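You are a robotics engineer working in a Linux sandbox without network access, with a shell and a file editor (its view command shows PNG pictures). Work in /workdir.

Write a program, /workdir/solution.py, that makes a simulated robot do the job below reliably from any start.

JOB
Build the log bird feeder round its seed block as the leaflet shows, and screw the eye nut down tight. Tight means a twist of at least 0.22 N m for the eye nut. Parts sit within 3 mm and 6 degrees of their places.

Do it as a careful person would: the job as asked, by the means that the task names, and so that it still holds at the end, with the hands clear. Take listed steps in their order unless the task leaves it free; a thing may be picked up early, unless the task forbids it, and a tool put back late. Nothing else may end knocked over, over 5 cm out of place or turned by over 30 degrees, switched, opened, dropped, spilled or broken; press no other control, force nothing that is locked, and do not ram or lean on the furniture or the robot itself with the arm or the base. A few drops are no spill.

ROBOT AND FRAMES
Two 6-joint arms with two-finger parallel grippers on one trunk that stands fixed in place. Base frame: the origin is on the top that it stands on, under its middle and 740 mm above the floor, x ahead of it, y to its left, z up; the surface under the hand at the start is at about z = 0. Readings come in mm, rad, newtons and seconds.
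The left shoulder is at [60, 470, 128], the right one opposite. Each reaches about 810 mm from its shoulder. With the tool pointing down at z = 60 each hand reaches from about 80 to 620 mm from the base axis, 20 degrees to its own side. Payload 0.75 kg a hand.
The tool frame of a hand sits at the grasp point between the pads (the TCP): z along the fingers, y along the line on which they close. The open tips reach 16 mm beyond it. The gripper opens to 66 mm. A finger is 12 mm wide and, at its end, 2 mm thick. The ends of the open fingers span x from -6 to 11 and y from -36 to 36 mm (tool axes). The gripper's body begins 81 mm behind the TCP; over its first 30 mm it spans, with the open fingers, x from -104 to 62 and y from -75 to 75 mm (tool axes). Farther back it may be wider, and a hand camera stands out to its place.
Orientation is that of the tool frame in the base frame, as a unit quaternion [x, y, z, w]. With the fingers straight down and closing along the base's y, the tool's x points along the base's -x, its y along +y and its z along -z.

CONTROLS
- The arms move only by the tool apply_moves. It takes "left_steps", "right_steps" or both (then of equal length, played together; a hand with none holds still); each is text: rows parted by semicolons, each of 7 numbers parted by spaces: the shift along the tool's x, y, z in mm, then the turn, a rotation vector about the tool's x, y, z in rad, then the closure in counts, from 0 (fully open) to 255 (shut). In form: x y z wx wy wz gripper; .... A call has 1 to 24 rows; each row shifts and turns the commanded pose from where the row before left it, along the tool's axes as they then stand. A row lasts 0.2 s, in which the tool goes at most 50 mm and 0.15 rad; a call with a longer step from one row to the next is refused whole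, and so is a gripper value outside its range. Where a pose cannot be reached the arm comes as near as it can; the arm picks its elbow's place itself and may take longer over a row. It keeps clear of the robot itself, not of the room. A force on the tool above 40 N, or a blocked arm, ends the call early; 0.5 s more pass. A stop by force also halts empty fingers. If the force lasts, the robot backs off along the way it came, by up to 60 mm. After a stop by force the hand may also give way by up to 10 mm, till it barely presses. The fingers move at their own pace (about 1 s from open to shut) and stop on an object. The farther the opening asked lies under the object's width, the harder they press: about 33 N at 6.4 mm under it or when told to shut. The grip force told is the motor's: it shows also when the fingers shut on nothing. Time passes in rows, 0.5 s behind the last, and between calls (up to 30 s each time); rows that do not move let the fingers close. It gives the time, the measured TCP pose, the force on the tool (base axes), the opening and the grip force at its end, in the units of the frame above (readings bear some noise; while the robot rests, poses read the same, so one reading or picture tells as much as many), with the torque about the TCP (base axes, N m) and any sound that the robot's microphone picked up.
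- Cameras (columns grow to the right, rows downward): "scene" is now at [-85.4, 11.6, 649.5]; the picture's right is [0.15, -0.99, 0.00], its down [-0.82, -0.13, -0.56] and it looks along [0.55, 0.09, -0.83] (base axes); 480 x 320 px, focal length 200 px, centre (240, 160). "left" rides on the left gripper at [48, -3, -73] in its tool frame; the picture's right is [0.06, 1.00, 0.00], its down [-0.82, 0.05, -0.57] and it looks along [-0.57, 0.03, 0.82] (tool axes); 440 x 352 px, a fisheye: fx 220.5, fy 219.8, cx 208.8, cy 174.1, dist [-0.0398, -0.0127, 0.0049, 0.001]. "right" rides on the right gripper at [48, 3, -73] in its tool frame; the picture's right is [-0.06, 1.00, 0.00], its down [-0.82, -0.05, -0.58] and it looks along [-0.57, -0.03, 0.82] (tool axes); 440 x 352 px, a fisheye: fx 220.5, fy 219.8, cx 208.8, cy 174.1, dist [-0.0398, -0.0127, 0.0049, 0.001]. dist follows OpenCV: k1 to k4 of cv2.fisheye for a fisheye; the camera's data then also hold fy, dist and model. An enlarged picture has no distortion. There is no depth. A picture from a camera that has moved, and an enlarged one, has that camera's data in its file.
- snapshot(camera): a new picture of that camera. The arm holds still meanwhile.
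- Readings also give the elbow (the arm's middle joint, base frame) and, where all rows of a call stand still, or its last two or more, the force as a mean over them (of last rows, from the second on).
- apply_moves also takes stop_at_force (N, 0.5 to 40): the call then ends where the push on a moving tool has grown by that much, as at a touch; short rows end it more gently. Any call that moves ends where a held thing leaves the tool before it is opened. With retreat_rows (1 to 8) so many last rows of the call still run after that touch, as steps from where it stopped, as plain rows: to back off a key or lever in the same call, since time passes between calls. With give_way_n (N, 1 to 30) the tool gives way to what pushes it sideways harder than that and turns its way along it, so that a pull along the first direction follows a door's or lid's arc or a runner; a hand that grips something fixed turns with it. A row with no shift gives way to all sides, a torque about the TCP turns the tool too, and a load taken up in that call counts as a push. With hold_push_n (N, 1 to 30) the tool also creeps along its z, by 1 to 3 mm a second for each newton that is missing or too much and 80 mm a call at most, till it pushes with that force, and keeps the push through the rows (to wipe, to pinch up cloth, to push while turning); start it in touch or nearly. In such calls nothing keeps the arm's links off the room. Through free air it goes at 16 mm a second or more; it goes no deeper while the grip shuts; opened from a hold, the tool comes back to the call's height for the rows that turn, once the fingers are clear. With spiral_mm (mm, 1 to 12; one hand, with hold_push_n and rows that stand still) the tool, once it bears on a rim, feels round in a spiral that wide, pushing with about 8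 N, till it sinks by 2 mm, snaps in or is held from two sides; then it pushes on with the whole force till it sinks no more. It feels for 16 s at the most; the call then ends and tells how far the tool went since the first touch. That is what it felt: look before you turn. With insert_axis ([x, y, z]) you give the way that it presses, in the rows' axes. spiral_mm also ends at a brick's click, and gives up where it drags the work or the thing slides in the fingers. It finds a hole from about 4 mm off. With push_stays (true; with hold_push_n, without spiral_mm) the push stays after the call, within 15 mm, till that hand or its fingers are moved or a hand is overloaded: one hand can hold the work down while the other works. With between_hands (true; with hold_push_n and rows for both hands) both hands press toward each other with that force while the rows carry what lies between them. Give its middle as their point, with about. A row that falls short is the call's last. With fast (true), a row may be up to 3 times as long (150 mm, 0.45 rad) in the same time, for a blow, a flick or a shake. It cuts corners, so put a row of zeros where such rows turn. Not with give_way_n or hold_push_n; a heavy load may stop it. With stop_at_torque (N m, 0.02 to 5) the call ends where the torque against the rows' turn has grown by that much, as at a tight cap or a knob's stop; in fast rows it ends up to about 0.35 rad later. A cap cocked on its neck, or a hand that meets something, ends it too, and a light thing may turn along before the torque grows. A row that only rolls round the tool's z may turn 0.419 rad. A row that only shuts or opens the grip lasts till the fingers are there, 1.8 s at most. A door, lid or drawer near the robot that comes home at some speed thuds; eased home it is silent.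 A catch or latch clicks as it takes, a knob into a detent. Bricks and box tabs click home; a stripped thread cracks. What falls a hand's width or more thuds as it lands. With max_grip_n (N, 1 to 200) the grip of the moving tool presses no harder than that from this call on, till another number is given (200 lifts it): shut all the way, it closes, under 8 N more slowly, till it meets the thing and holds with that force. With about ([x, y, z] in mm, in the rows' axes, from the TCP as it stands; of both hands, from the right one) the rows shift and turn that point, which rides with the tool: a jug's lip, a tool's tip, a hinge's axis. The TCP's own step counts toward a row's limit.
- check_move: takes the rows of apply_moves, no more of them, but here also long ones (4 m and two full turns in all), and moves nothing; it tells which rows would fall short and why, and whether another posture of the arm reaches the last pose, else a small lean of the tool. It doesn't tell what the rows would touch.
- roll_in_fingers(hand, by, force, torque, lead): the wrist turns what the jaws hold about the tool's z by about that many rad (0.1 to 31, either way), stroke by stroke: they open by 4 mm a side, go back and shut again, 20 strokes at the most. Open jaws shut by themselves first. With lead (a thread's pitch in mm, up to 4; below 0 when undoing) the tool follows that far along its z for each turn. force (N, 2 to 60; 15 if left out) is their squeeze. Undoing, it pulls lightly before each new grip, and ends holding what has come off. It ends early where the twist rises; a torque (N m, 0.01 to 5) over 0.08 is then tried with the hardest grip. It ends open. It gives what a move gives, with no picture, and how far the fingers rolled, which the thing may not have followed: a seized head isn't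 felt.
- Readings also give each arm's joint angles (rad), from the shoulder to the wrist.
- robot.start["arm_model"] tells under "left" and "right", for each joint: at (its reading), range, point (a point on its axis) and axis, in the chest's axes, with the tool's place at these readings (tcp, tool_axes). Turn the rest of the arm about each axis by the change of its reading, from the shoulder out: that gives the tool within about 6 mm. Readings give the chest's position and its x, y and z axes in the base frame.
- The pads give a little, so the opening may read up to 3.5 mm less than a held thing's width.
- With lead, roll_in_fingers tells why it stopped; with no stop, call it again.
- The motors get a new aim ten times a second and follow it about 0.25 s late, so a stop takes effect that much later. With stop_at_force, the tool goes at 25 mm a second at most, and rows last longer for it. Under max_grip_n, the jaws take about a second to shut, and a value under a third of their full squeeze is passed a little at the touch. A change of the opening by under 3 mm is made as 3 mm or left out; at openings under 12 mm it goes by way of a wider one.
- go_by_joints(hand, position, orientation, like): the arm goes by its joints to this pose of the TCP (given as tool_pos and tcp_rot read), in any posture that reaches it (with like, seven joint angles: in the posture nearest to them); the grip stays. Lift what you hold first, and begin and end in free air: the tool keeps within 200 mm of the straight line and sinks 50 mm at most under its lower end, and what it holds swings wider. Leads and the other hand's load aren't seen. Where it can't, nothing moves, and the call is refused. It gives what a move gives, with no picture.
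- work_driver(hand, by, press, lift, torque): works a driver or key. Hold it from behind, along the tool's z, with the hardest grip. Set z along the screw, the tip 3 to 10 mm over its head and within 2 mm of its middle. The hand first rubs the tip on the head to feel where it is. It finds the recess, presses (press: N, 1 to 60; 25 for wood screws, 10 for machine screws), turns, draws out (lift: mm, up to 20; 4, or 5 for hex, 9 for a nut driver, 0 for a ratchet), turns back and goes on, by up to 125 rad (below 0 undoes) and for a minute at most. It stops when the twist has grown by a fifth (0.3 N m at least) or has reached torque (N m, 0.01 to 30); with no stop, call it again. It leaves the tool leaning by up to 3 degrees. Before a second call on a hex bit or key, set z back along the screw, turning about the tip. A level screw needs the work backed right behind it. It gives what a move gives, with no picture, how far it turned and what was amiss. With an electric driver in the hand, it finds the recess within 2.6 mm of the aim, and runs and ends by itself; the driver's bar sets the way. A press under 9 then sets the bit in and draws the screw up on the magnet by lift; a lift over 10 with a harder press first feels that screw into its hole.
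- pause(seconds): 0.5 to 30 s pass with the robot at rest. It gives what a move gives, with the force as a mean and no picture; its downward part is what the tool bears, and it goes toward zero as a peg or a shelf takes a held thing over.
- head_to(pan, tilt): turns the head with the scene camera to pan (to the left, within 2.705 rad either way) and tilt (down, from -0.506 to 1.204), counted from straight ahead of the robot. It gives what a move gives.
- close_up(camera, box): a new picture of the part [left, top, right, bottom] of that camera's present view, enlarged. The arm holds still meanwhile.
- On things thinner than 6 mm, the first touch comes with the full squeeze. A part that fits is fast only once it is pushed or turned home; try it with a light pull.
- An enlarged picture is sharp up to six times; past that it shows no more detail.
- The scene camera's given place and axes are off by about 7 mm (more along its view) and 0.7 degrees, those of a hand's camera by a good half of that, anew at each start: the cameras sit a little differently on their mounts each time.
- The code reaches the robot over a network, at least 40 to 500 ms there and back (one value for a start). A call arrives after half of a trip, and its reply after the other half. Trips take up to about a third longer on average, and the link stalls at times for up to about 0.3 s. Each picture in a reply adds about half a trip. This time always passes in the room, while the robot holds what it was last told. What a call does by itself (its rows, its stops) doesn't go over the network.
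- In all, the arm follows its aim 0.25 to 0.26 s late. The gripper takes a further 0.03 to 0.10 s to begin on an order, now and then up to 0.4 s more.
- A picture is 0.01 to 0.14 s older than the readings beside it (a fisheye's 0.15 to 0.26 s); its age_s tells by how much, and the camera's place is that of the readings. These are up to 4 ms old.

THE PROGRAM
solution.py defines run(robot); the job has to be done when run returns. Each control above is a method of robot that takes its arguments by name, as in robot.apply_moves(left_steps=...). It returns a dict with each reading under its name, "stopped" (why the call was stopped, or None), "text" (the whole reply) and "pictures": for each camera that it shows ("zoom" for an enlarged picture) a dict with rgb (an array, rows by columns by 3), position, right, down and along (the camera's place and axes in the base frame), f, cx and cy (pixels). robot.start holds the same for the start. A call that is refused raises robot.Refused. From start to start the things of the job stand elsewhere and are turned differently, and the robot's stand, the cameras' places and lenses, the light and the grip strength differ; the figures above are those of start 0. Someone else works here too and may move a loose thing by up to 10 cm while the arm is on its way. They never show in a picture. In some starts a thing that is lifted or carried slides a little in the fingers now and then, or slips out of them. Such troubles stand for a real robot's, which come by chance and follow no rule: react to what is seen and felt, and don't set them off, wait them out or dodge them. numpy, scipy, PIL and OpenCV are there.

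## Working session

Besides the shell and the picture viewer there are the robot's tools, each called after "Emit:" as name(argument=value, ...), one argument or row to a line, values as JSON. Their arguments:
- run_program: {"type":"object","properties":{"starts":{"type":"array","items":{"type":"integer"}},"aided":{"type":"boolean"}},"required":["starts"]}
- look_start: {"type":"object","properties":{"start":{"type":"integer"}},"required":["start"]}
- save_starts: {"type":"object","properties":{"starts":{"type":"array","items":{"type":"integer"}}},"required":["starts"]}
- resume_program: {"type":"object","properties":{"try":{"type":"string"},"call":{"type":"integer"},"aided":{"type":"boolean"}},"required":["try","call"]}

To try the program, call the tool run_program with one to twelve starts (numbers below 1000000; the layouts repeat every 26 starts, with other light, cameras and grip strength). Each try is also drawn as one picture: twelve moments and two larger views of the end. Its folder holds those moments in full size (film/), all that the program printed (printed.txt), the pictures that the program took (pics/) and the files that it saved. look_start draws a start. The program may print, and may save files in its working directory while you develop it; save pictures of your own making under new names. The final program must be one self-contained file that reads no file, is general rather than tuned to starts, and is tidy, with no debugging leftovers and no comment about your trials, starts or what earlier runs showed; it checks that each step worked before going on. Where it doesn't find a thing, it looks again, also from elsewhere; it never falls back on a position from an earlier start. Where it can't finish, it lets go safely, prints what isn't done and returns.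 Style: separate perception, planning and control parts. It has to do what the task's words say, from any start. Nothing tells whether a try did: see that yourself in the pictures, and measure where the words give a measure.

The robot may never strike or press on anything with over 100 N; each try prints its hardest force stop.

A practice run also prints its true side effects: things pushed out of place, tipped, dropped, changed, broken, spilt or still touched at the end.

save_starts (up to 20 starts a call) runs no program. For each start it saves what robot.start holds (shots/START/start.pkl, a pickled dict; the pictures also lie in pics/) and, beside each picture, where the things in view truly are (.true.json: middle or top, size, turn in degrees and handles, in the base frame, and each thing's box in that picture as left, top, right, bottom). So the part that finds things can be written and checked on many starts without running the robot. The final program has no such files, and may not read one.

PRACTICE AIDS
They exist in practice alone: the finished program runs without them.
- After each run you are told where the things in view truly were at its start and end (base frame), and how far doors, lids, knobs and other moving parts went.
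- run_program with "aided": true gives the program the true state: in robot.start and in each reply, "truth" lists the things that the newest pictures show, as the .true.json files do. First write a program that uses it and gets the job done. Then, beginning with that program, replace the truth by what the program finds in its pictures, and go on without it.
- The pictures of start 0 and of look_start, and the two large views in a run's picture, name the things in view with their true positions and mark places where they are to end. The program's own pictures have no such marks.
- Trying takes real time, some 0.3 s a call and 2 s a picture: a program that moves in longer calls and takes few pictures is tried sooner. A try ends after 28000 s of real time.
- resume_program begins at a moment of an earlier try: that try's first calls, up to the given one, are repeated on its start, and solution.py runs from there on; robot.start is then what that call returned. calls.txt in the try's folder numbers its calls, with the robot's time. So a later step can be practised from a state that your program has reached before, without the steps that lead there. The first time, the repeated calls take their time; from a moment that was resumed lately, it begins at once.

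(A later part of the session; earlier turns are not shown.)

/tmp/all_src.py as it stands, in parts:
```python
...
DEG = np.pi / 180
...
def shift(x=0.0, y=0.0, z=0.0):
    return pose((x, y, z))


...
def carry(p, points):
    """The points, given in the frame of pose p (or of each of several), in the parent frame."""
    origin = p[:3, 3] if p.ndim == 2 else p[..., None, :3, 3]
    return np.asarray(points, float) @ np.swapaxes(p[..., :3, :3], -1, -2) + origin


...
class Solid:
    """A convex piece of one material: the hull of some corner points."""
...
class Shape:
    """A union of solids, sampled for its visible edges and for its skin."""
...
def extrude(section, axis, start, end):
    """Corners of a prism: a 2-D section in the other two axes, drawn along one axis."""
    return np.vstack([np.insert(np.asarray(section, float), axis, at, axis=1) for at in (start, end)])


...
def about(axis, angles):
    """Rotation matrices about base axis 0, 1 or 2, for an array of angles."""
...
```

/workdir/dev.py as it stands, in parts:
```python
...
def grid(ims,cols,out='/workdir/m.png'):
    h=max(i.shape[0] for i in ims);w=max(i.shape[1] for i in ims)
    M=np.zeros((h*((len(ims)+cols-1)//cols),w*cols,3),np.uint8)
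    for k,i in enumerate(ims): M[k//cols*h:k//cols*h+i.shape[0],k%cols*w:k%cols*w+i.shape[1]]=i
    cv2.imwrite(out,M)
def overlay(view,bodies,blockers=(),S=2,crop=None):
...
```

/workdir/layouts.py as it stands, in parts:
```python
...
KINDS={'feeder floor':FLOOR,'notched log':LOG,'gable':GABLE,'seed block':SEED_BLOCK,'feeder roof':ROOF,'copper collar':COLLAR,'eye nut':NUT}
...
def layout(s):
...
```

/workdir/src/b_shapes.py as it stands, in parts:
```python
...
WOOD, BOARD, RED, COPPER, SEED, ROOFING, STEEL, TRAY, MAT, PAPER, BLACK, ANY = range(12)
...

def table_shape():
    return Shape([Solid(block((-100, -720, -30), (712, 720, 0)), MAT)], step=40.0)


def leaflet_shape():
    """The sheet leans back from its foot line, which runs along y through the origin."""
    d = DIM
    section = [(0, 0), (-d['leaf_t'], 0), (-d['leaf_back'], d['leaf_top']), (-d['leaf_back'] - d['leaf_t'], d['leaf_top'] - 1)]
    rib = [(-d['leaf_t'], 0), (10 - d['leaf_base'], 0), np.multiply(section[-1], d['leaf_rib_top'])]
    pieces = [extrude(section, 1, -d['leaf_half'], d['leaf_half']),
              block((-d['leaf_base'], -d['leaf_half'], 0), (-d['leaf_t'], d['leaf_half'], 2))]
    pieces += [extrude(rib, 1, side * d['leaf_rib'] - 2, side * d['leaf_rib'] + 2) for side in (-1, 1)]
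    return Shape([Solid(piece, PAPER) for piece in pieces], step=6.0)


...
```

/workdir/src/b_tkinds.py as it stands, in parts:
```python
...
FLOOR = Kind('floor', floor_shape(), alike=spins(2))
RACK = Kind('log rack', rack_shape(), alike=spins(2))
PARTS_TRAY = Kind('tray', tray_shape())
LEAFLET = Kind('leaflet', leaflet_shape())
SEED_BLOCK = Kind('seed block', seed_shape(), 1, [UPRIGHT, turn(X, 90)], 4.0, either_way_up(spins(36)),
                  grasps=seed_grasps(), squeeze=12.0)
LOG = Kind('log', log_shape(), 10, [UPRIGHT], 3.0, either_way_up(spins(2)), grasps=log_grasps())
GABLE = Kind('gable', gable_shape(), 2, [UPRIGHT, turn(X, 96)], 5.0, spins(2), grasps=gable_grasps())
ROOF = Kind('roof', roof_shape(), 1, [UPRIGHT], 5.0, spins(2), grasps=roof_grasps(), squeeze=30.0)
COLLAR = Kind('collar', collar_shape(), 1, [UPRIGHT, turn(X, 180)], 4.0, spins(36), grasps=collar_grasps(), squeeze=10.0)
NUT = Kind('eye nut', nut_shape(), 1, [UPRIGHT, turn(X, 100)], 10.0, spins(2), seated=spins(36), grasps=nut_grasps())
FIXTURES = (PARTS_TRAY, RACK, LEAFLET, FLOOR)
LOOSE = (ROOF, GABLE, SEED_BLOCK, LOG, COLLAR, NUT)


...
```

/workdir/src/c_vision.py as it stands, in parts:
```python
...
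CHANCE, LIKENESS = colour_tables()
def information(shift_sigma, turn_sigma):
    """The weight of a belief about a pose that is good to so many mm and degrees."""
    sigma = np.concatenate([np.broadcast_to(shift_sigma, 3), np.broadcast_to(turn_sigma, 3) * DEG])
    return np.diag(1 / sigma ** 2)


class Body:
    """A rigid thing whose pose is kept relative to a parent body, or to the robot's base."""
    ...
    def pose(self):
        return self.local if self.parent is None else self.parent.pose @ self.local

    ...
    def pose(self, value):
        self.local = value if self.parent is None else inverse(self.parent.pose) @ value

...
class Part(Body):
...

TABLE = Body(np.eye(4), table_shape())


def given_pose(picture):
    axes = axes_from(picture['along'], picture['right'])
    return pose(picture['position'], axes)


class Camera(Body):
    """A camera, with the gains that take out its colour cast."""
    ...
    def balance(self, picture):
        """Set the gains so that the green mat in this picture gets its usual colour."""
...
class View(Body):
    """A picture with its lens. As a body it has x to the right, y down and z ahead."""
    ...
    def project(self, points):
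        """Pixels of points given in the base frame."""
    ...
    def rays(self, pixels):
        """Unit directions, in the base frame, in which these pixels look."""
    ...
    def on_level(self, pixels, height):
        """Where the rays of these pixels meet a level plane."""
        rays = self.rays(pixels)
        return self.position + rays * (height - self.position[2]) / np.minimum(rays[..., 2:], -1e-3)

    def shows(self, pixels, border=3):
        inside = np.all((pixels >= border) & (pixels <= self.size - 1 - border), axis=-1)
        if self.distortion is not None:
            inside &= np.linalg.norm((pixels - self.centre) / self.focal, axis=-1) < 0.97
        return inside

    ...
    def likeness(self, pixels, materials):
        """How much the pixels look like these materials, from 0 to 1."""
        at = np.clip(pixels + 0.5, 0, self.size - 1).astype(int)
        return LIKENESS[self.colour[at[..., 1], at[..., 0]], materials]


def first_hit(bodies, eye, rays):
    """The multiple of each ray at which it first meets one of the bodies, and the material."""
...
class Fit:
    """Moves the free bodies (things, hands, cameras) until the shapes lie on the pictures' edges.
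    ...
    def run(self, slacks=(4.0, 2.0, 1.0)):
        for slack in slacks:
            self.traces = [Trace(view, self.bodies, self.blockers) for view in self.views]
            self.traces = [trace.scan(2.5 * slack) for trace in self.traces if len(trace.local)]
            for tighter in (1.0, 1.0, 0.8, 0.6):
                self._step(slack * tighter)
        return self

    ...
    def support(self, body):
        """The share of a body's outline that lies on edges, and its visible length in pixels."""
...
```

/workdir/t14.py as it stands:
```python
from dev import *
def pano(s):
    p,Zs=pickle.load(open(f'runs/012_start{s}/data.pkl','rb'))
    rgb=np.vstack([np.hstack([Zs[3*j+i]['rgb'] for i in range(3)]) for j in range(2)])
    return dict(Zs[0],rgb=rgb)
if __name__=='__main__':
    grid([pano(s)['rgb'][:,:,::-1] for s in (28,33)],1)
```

View /workdir/m.png

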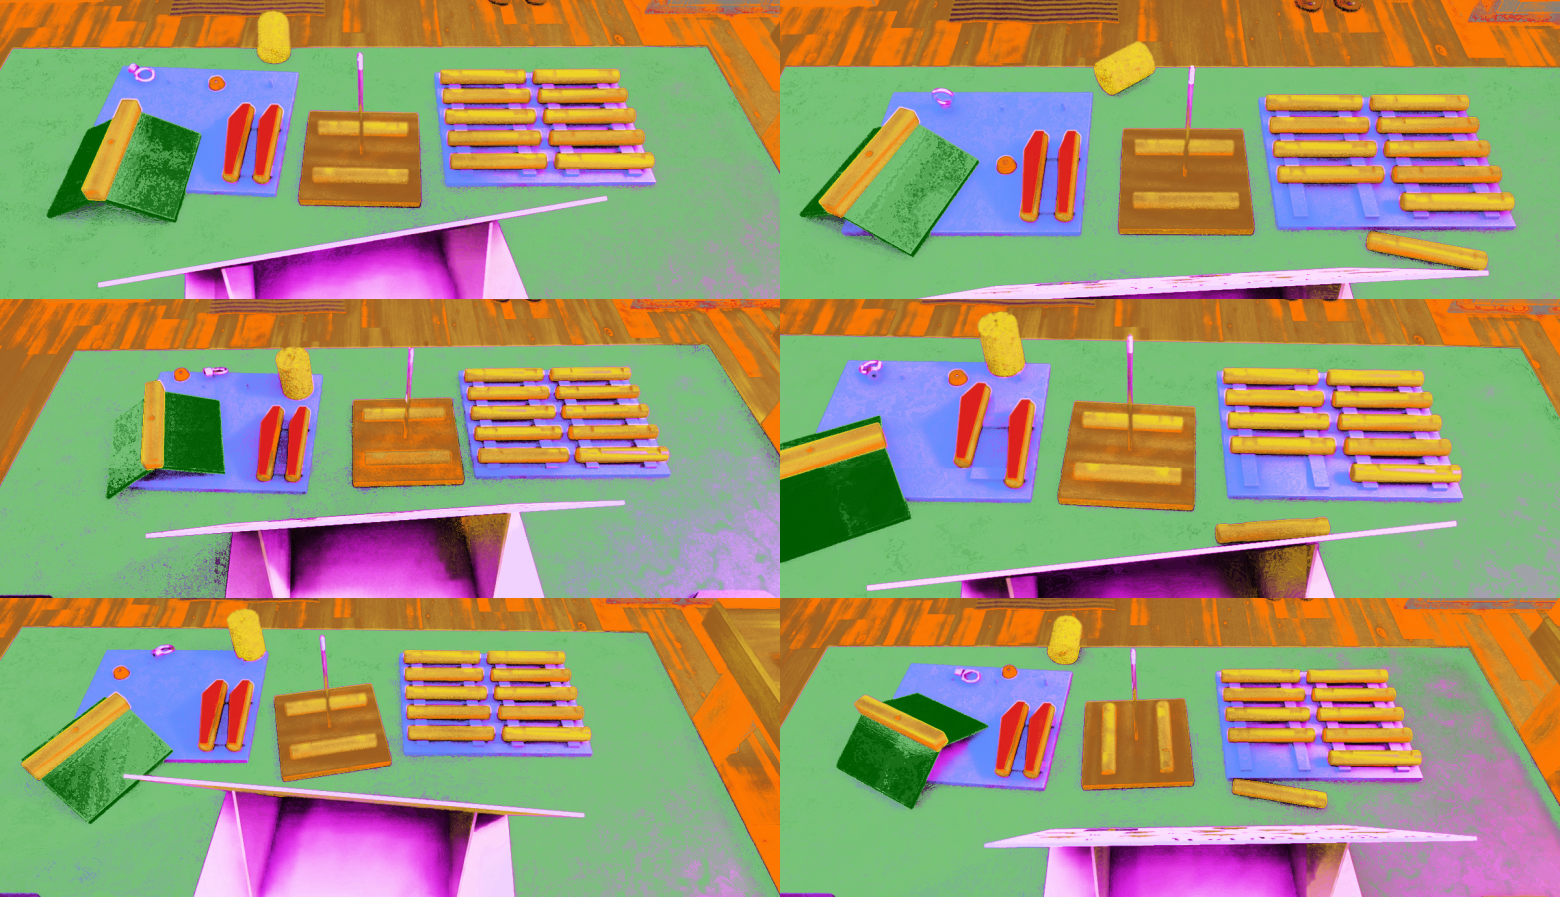

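```bash
cd /workdir && python3 - <<'E'
s=open('src/b_shapes.py').read()
a=s.index("def table_shape");b=s.index("def leaflet_shape")
s=s[:a]+s[b:]
open('src/b_shapes.py','w').write(s)
s=open('src/c_vision.py').read()
s=s.replace('''TABLE = Body(np.eye(4), table_shape())


''','')
open('src/c_vision.py','w').write(s)
s=open('src/b_tkinds.py').read()
s=s.replace('''FIXTURES = (PARTS_TRAY, RACK, LEAFLET, FLOOR)
LOOSE = (ROOF, GABLE, SEED_BLOCK, LOG, COLLAR, NUT)
''','''KINDS = (LEAFLET, FLOOR, ROOF, GABLE, SEED_BLOCK, LOG, PARTS_TRAY, RACK, COLLAR, NUT)
FIXTURES = (LEAFLET, FLOOR, PARTS_TRAY, RACK)
''')
open('src/b_tkinds.py','w').write(s)
E
cat > src/d_search.py <<'E'
# ======================================================================================
# Perception: finding the parts
# ======================================================================================

def find_table(view):
    """The table, as the outline of the largest patch of mat at its level."""
    points = np.moveaxis(np.mgrid[100:900:4, -900:900:4, 0:1][..., 0], 0, -1)
    pixels = view.project(points)
    mat = (view.shows(pixels) & (view.likeness(pixels, MAT) > 0.3)).astype(np.uint8)
    _, labels, sizes, _ = cv2.connectedComponentsWithStats(cv2.morphologyEx(mat, cv2.MORPH_OPEN, np.ones((5, 5))))
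    patch = points[labels == 1 + np.argmax(sizes[1:, cv2.CC_STAT_AREA])][:, :2]
    corners = cv2.boxPoints(cv2.minAreaRect(np.vstack([patch, [(0, 500), (0, -500)]]).astype(np.float32)))
    return Body(np.eye(4), Shape([Solid(extrude(corners, 2, -30, 0), MAT)], step=40.0))


def rest_belief(part, height=None, slip=6.0, swing=8.0):
    """The information about a part that lies somewhere near here, on a level top."""
    wobble = part.kind.wobble
    return information((slip, slip, height or min(0.05 + wobble / 2, 2.0)), (wobble, wobble, swing))


def lower(part, eye, grounds):
    """Slide a part along the line of sight till it rests on the grounds, or on the table."""
    for _ in range(2):
        dots = carry(part.pose, part.kind.dots)
        above = part.position + 1e5 * Z
        gaps = (first_hit(grounds, above, dots - above)[0] - 1) * 1e5
        ray = part.position - eye
        part.pose = shift(*(ray * -min(dots[:, 2].min(), gaps[gaps > -25].min(initial=np.inf)) / ray[2])) @ part.pose


class Search:
    """Finds parts in a view, where they explain its colours better than the known bodies do."""

    PITCH = 2
    SAMPLES = 160

    def __init__(self, view, known):
        self.view, self.known = view, []
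        self.random = np.random.default_rng(0)
        self.size = view.size // self.PITCH
        self.pixels = np.mgrid[:self.size[1], :self.size[0]][::-1].reshape(2, -1).T * self.PITCH
        self.rays = view.rays(self.pixels)
        self.likeness = LIKENESS[view.colour[self.pixels[:, 1], self.pixels[:, 0]]]
        self.reach, self.material = np.full(len(self.rays), np.inf), np.full(len(self.rays), ANY)
        self.glint, self.speckle = self._contrast(31, 3, 0.2), self._contrast(5, 11, 0.04)
        for body in known:
            self.add(body)

    def _contrast(self, wide, blur, full):
        """How much each pixel's brightness stands out from that of a window so wide, from 0 to 1."""
        grey = self.view.rgb.mean(axis=2).astype(np.uint8)
        contrast = cv2.blur(np.abs(np.log((grey + 8.0) / (cv2.medianBlur(grey, wide) + 8.0))), (blur, blur))
        return np.minimum(contrast[self.pixels[:, 1], self.pixels[:, 0]] / full, 1)

    def add(self, body):
        self.known.append(body)
        reach, material = first_hit([body], self.view.position, self.rays)
        closer = reach < self.reach
        self.reach[closer], self.material[closer] = reach[closer], material[closer]
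        self.gains = None

    def _gains(self):
        """For each pixel and material, how much better it would explain the pixel. Steel glints; seed is speckled."""
        expected = np.where(self.material == ANY, 0.6, self.likeness[np.arange(len(self.rays)), self.material])
        gains = self.likeness - expected[:, None]
        gains[:, SEED] = self.likeness[:, SEED] * self.speckle ** 2 - expected
        grey = self.likeness[:, [STEEL, TRAY, MAT, BLACK]].max(axis=1)
        gains[:, STEEL] = grey * self.glint - expected * (1 - 0.7 * self.glint * np.isin(self.material, (TRAY, MAT)))
        return gains

    def gain(self, kind, poses):
        """For each pose, how much better such a part there would explain the colours (-1 to 1)."""
        shape, few = kind.shape, slice(self.SAMPLES)
        points = carry(poses, shape.skin[few])
        toward = self.view.position - points
        distance = np.linalg.norm(toward, axis=-1)
        weight = np.maximum(np.sum(toward * (shape.skin_normals[few] @ np.swapaxes(poses[:, :3, :3], 1, 2)), axis=-1), 0)
        pixels = self.view.project(points)
        cell = np.clip(pixels / self.PITCH + 0.5, 0, self.size - 1).astype(int) @ (1, self.size[0])
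        hidden = (distance > self.reach[cell] + (0 if kind in FIXTURES else 20)) & (self.material[cell] != MAT)
        seen = self.view.shows(pixels) & ~hidden
        return np.sum(self.gains[cell, shape.skin_materials[few]] * weight * seen, axis=1) / weight.sum(axis=1)

    def guesses(self, kind, rest, tries=2500, keep=40):
        """The best few poses of a part that lies in this way: random guesses, bred toward more gain."""
        shape, random = kind.shape, self.random
        merit = np.maximum(self.gains[:, np.unique(shape.skin_materials)].max(axis=1) - 0.2, 0) ** 2
        merit = merit * (self.material != ANY) + 1e-9
        pixels = self.pixels[random.choice(len(merit), tries, p=merit / merit.sum())]
        poses = np.tile(shift(z=0 if kind in FIXTURES else 10) @ rest, (tries, 1, 1))
        poses[:, :3] = about(2, random.uniform(0, 2 * np.pi, tries)) @ poses[:, :3]
        spots = np.einsum('nij,nj->ni', poses[:, :3, :3], random.choice(shape.skin, tries)) + poses[:, :3, 3]
        poses[:, :3, 3] += self.view.on_level(pixels, spots[:, 2:]) - spots
        size = np.max(shape.high - shape.low)
        for spread in (1.0, 0.6, 0.35, 0.2, 0.1):
            poses = self._best(kind, poses, keep, size * spread / 8)[0]
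            young = np.repeat(poses, 16, axis=0)
            young[:, :3, :3] = about(2, random.normal(size=len(young)) * 25 * DEG * spread) @ young[:, :3, :3]
            young[:, :2, 3] += random.normal(size=(len(young), 2)) * size / 8 * spread
            poses = np.vstack([poses, young])
            keep = keep * 3 // 4
        return self._best(kind, poses, 4, size / 6)

    def _best(self, kind, poses, count, spacing):
        """The poses with the most gain, of which no two put the part in nearly the same place."""
        gain = self.gain(kind, poses)
        marks = carry(poses[:, None] @ kind.alike, kind.shape.high[None])[:, :, 0]
        chosen, left = [], np.argsort(-gain)
        while len(left) and len(chosen) < count:
            chosen.append(left[0])
            left = left[np.maximum(np.linalg.norm(marks[left] - marks[left[0], 0], axis=2).min(axis=1),
                                   np.linalg.norm(poses[left, :3, 3] - poses[left[0], :3, 3], axis=1)) > spacing]
        return poses[chosen], gain[chosen]

    def find(self, kind):
        """The likeliest further part of this kind, with its merit."""
        if self.gains is None:
            self.gains = self._gains()
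        guesses = [guess for rest in kind.rests for guess in zip(*self.guesses(kind, rest))]
        least = max(gain for _, gain in guesses) * 0.6
        blockers = [body for body in self.known if kind in FIXTURES or body.shape.solids[0].material != MAT]
        found = []
        for where in (where for where, gain in guesses if gain >= least):
            part = Part(kind, where)
            fit = Fit([self.view], [part], {part: rest_belief(part, 8.0, 10.0)}, self.known)
            fit.run((12.0, 6.0, 3.0, 1.5)[kind not in FIXTURES:])
            found.append((fit.support(part)[0], self.gain(kind, part.pose[None])[0], part))
        return max(found, key=lambda row: row[0] * max(row[1], 0), default=(0, 0, None))
E
cat > t16.py <<'E'
from layouts import *
from t14 import pano
ims=[]
for s in map(int,sys.argv[1:]):
    t0=time.time();p=pano(s);cam=Camera(given_pose(p));cam.balance(p);v=View(p,cam);TABLE=find_table(v);S=Search(v,[TABLE]);B=[];T=layout(s%26);out=[]
    for kind in KINDS:
        for _ in range(kind.count):
            t=time.time();sup,g,part=S.find(kind)
            if part is None: print(kind.name,'none');continue
            S.add(part);B.append(part)
            c=[np.linalg.norm(b.position-part.position) for b in T if b.kind is kind]
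            out.append(kind.name[:3]+' %.2f %.2f e%.0f'%(sup,g,min(c,default=-1)))
    print(s,'%.0fs'%(time.time()-t0),' | '.join(out));ims.append(overlay(v,B,[TABLE],S=1)[40:560,120:1380])
grid([cv2.resize(i,None,fx=.75,fy=.75,interpolation=cv2.INTER_AREA) for i in ims],2)
E
python3 t16.py 28 33 31 35 37 40 43 47 50 51
```

```text
Traceback (most recent call last):
  File "/workdir/t16.py", line 7, in <module>
    for _ in range(kind.count):
             ~~~~~^^^^^^^^^^^^
TypeError: 'builtin_function_or_method' object cannot be interpreted as an integer
```

```bash
cd /workdir && sed -i 's/KINDS/NAMED/g' layouts.py && python3 t16.py 28 33 31 35 37 40 43 47 50 51
```

```text
28 6s lea 0.50 0.66 e41 | flo 0.75 0.82 e16 | roo 0.82 0.35 e5 | gab 0.94 0.61 e10 | gab 0.88 0.62 e10 | see 0.84 0.30 e13 | log 0.94 0.78 e13 | log 0.97 0.81 e11 | log 0.92 0.74 e14 | log 0.97 0.77 e12 | log 0.90 0.72 e12 | log 0.78 0.73 e10 | log 0.92 0.69 e14 | log 0.93 0.70 e12 | log 0.92 0.68 e11 | log 0.82 0.65 e13 | tra 0.82 0.42 e14 | log 0.29 0.29 e533 | col 0.20 0.36 e290 | eye 0.43 0.72 e-1
33 6s lea 0.18 0.35 e24 | flo 0.87 0.85 e4 | roo 0.11 0.15 e616 | gab 0.87 0.60 e6 | gab 0.90 0.57 e5 | see 0.94 0.47 e5 | log 0.55 0.80 e610 | log 0.97 0.81 e8 | log 0.91 0.75 e8 | log 0.98 0.60 e10 | log 0.87 0.60 e6 | log 0.81 0.61 e13 | log 0.95 0.55 e10 | log 0.86 0.47 e19 | log 0.95 0.48 e16 | log 0.58 0.49 e612 | tra 0.08 0.22 e41 | log 0.49 0.18 e3 | col 1.00 0.74 e4 | eye 0.53 0.71 e-1
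31 5s lea 0.21 0.66 e19 | flo 0.84 0.78 e13 | roo 0.13 0.21 e74 | gab 0.93 0.77 e51 | gab 0.98 0.68 e13 | see 0.95 0.70 e19 | log 0.97 0.81 e13 | log 0.96 0.78 e13 | log 0.95 0.78 e12 | log 0.95 0.75 e12 | log 0.86 0.70 e12 | log 0.91 0.68 e14 | log 0.87 0.69 e13 | log 0.84 0.70 e13 | log 0.80 0.72 e13 | log 0.78 0.66 e13 | tra 0.52 0.25 e58 | log 0.64 0.18 e11 | col 0.23 0.17 e-1 | eye 0.70 0.67 e19
35 6s lea 0.13 0.68 e7 | flo 0.80 0.66 e4 | roo 0.85 0.30 e10 | gab 0.91 0.63 e4 | gab 0.82 0.55 e2 | see 0.95 0.65 e1 | log 0.88 0.77 e9 | log 0.90 0.73 e7 | log 0.81 0.68 e8 | log 0.78 0.72 e7 | log 0.77 0.70 e16 | log 0.73 0.71 e10 | log 0.93 0.66 e11 | log 0.82 0.69 e25 | log 0.74 0.66 e14 | log 0.72 0.67 e27 | tra 0.60 0.33 e4 | log 0.30 0.21 e25 | col 1.00 0.81 e-1 | eye 0.66 0.79 e-1
37 6s lea 0.08 0.36 e40 | flo 0.75 0.77 e19 | roo 0.70 0.54 e46 | gab 0.95 0.65 e20 | gab 0.93 0.63 e19 | see 0.89 0.56 e23 | log 0.98 0.76 e10 | log 0.95 0.77 e11 | log 0.92 0.79 e10 | log 0.82 0.72 e11 | log 0.93 0.70 e7 | log 0.89 0.71 e7 | log 0.87 0.70 e9 | log 0.83 0.73 e9 | log 0.94 0.64 e7 | log 0.48 0.49 e124 | tra 0.59 0.45 e29 | log 0.21 0.24 e52 | col 0.45 0.82 e760 | eye 0.38 0.62 e-1
40 6s lea 0.54 0.61 e49 | flo 0.84 0.82 e12 | roo 0.13 0.17 e580 | gab 0.95 0.61 e16 | gab 0.88 0.63 e19 | see 0.97 0.59 e14 | log 0.61 0.81 e599 | log 0.97 0.80 e16 | log 0.92 0.75 e15 | log 0.93 0.71 e14 | log 0.89 0.67 e14 | log 0.75 0.68 e15 | log 0.77 0.65 e16 | log 0.72 0.54 e16 | log 0.64 0.56 e606 | log 0.00 0.56 e11 | tra 0.63 0.38 e11 | log 0.46 0.11 e11 | col 1.00 0.81 e-1 | eye 0.73 0.67 e-1
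43 6s lea 0.35 0.73 e19 | flo 0.85 0.83 e9 | roo 0.86 0.21 e7 | gab 0.96 0.64 e8 | gab 0.88 0.62 e8 | see 0.99 0.74 e9 | log 0.97 0.83 e10 | log 0.97 0.79 e8 | log 0.88 0.79 e8 | log 0.97 0.77 e8 | log 0.85 0.72 e9 | log 0.78 0.78 e9 | log 0.95 0.70 e9 | log 0.84 0.70 e9 | log 0.88 0.68 e9 | log 0.78 0.68 e10 | tra 0.83 0.43 e8 | log 0.56 0.18 e8 | col 0.99 0.76 e7 | eye 0.60 0.62 e-1
47 6s lea 0.63 0.79 e90 | flo 0.81 0.83 e10 | roo 0.87 0.50 e7 | gab 0.93 0.65 e11 | gab 0.91 0.56 e11 | see 0.96 0.65 e8 | log 0.97 0.75 e12 | log 0.97 0.78 e10 | log 0.79 0.70 e11 | log 0.75 0.75 e9 | log 0.95 0.70 e11 | log 0.87 0.65 e12 | log 0.85 0.68 e12 | log 0.79 0.71 e12 | log 0.83 0.69 e10 | log 0.83 0.67 e14 | tra 0.74 0.32 e11 | log 0.66 0.18 e5 | col 1.00 0.68 e-1 | eye 0.52 0.61 e8
50 6s lea 0.35 0.82 e82 | flo 0.80 0.80 e12 | roo 0.89 0.45 e11 | gab 0.95 0.58 e11 | gab 0.79 0.63 e14 | see 0.92 0.35 e13 | log 0.94 0.77 e16 | log 0.95 0.80 e9 | log 0.85 0.79 e16 | log 0.79 0.74 e17 | log 0.80 0.72 e14 | log 0.72 0.61 e17 | log 0.77 0.67 e19 | log 0.69 0.65 e27 | log 0.73 0.70 e23 | log 0.68 0.62 e26 | tra 0.82 0.38 e13 | log 0.28 0.23 e11 | col 1.00 0.78 e12 | eye 0.76 0.66 e-1
51 6s lea 0.07 0.46 e88 | flo 0.79 0.70 e15 | roo 0.85 0.53 e19 | gab 0.91 0.65 e11 | gab 0.89 0.60 e9 | see 0.94 0.61 e11 | log 0.97 0.83 e17 | log 0.97 0.78 e15 | log 0.95 0.80 e15 | log 0.85 0.77 e21 | log 0.77 0.78 e20 | log 0.93 0.70 e19 | log 0.79 0.71 e17 | log 0.73 0.69 e30 | log 0.90 0.64 e14 | log 0.87 0.66 e19 | tra 0.67 0.40 e13 | log 0.57 0.20 e18 | col 1.00 0.78 e9 | eye 0.92 0.66 e-1
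```

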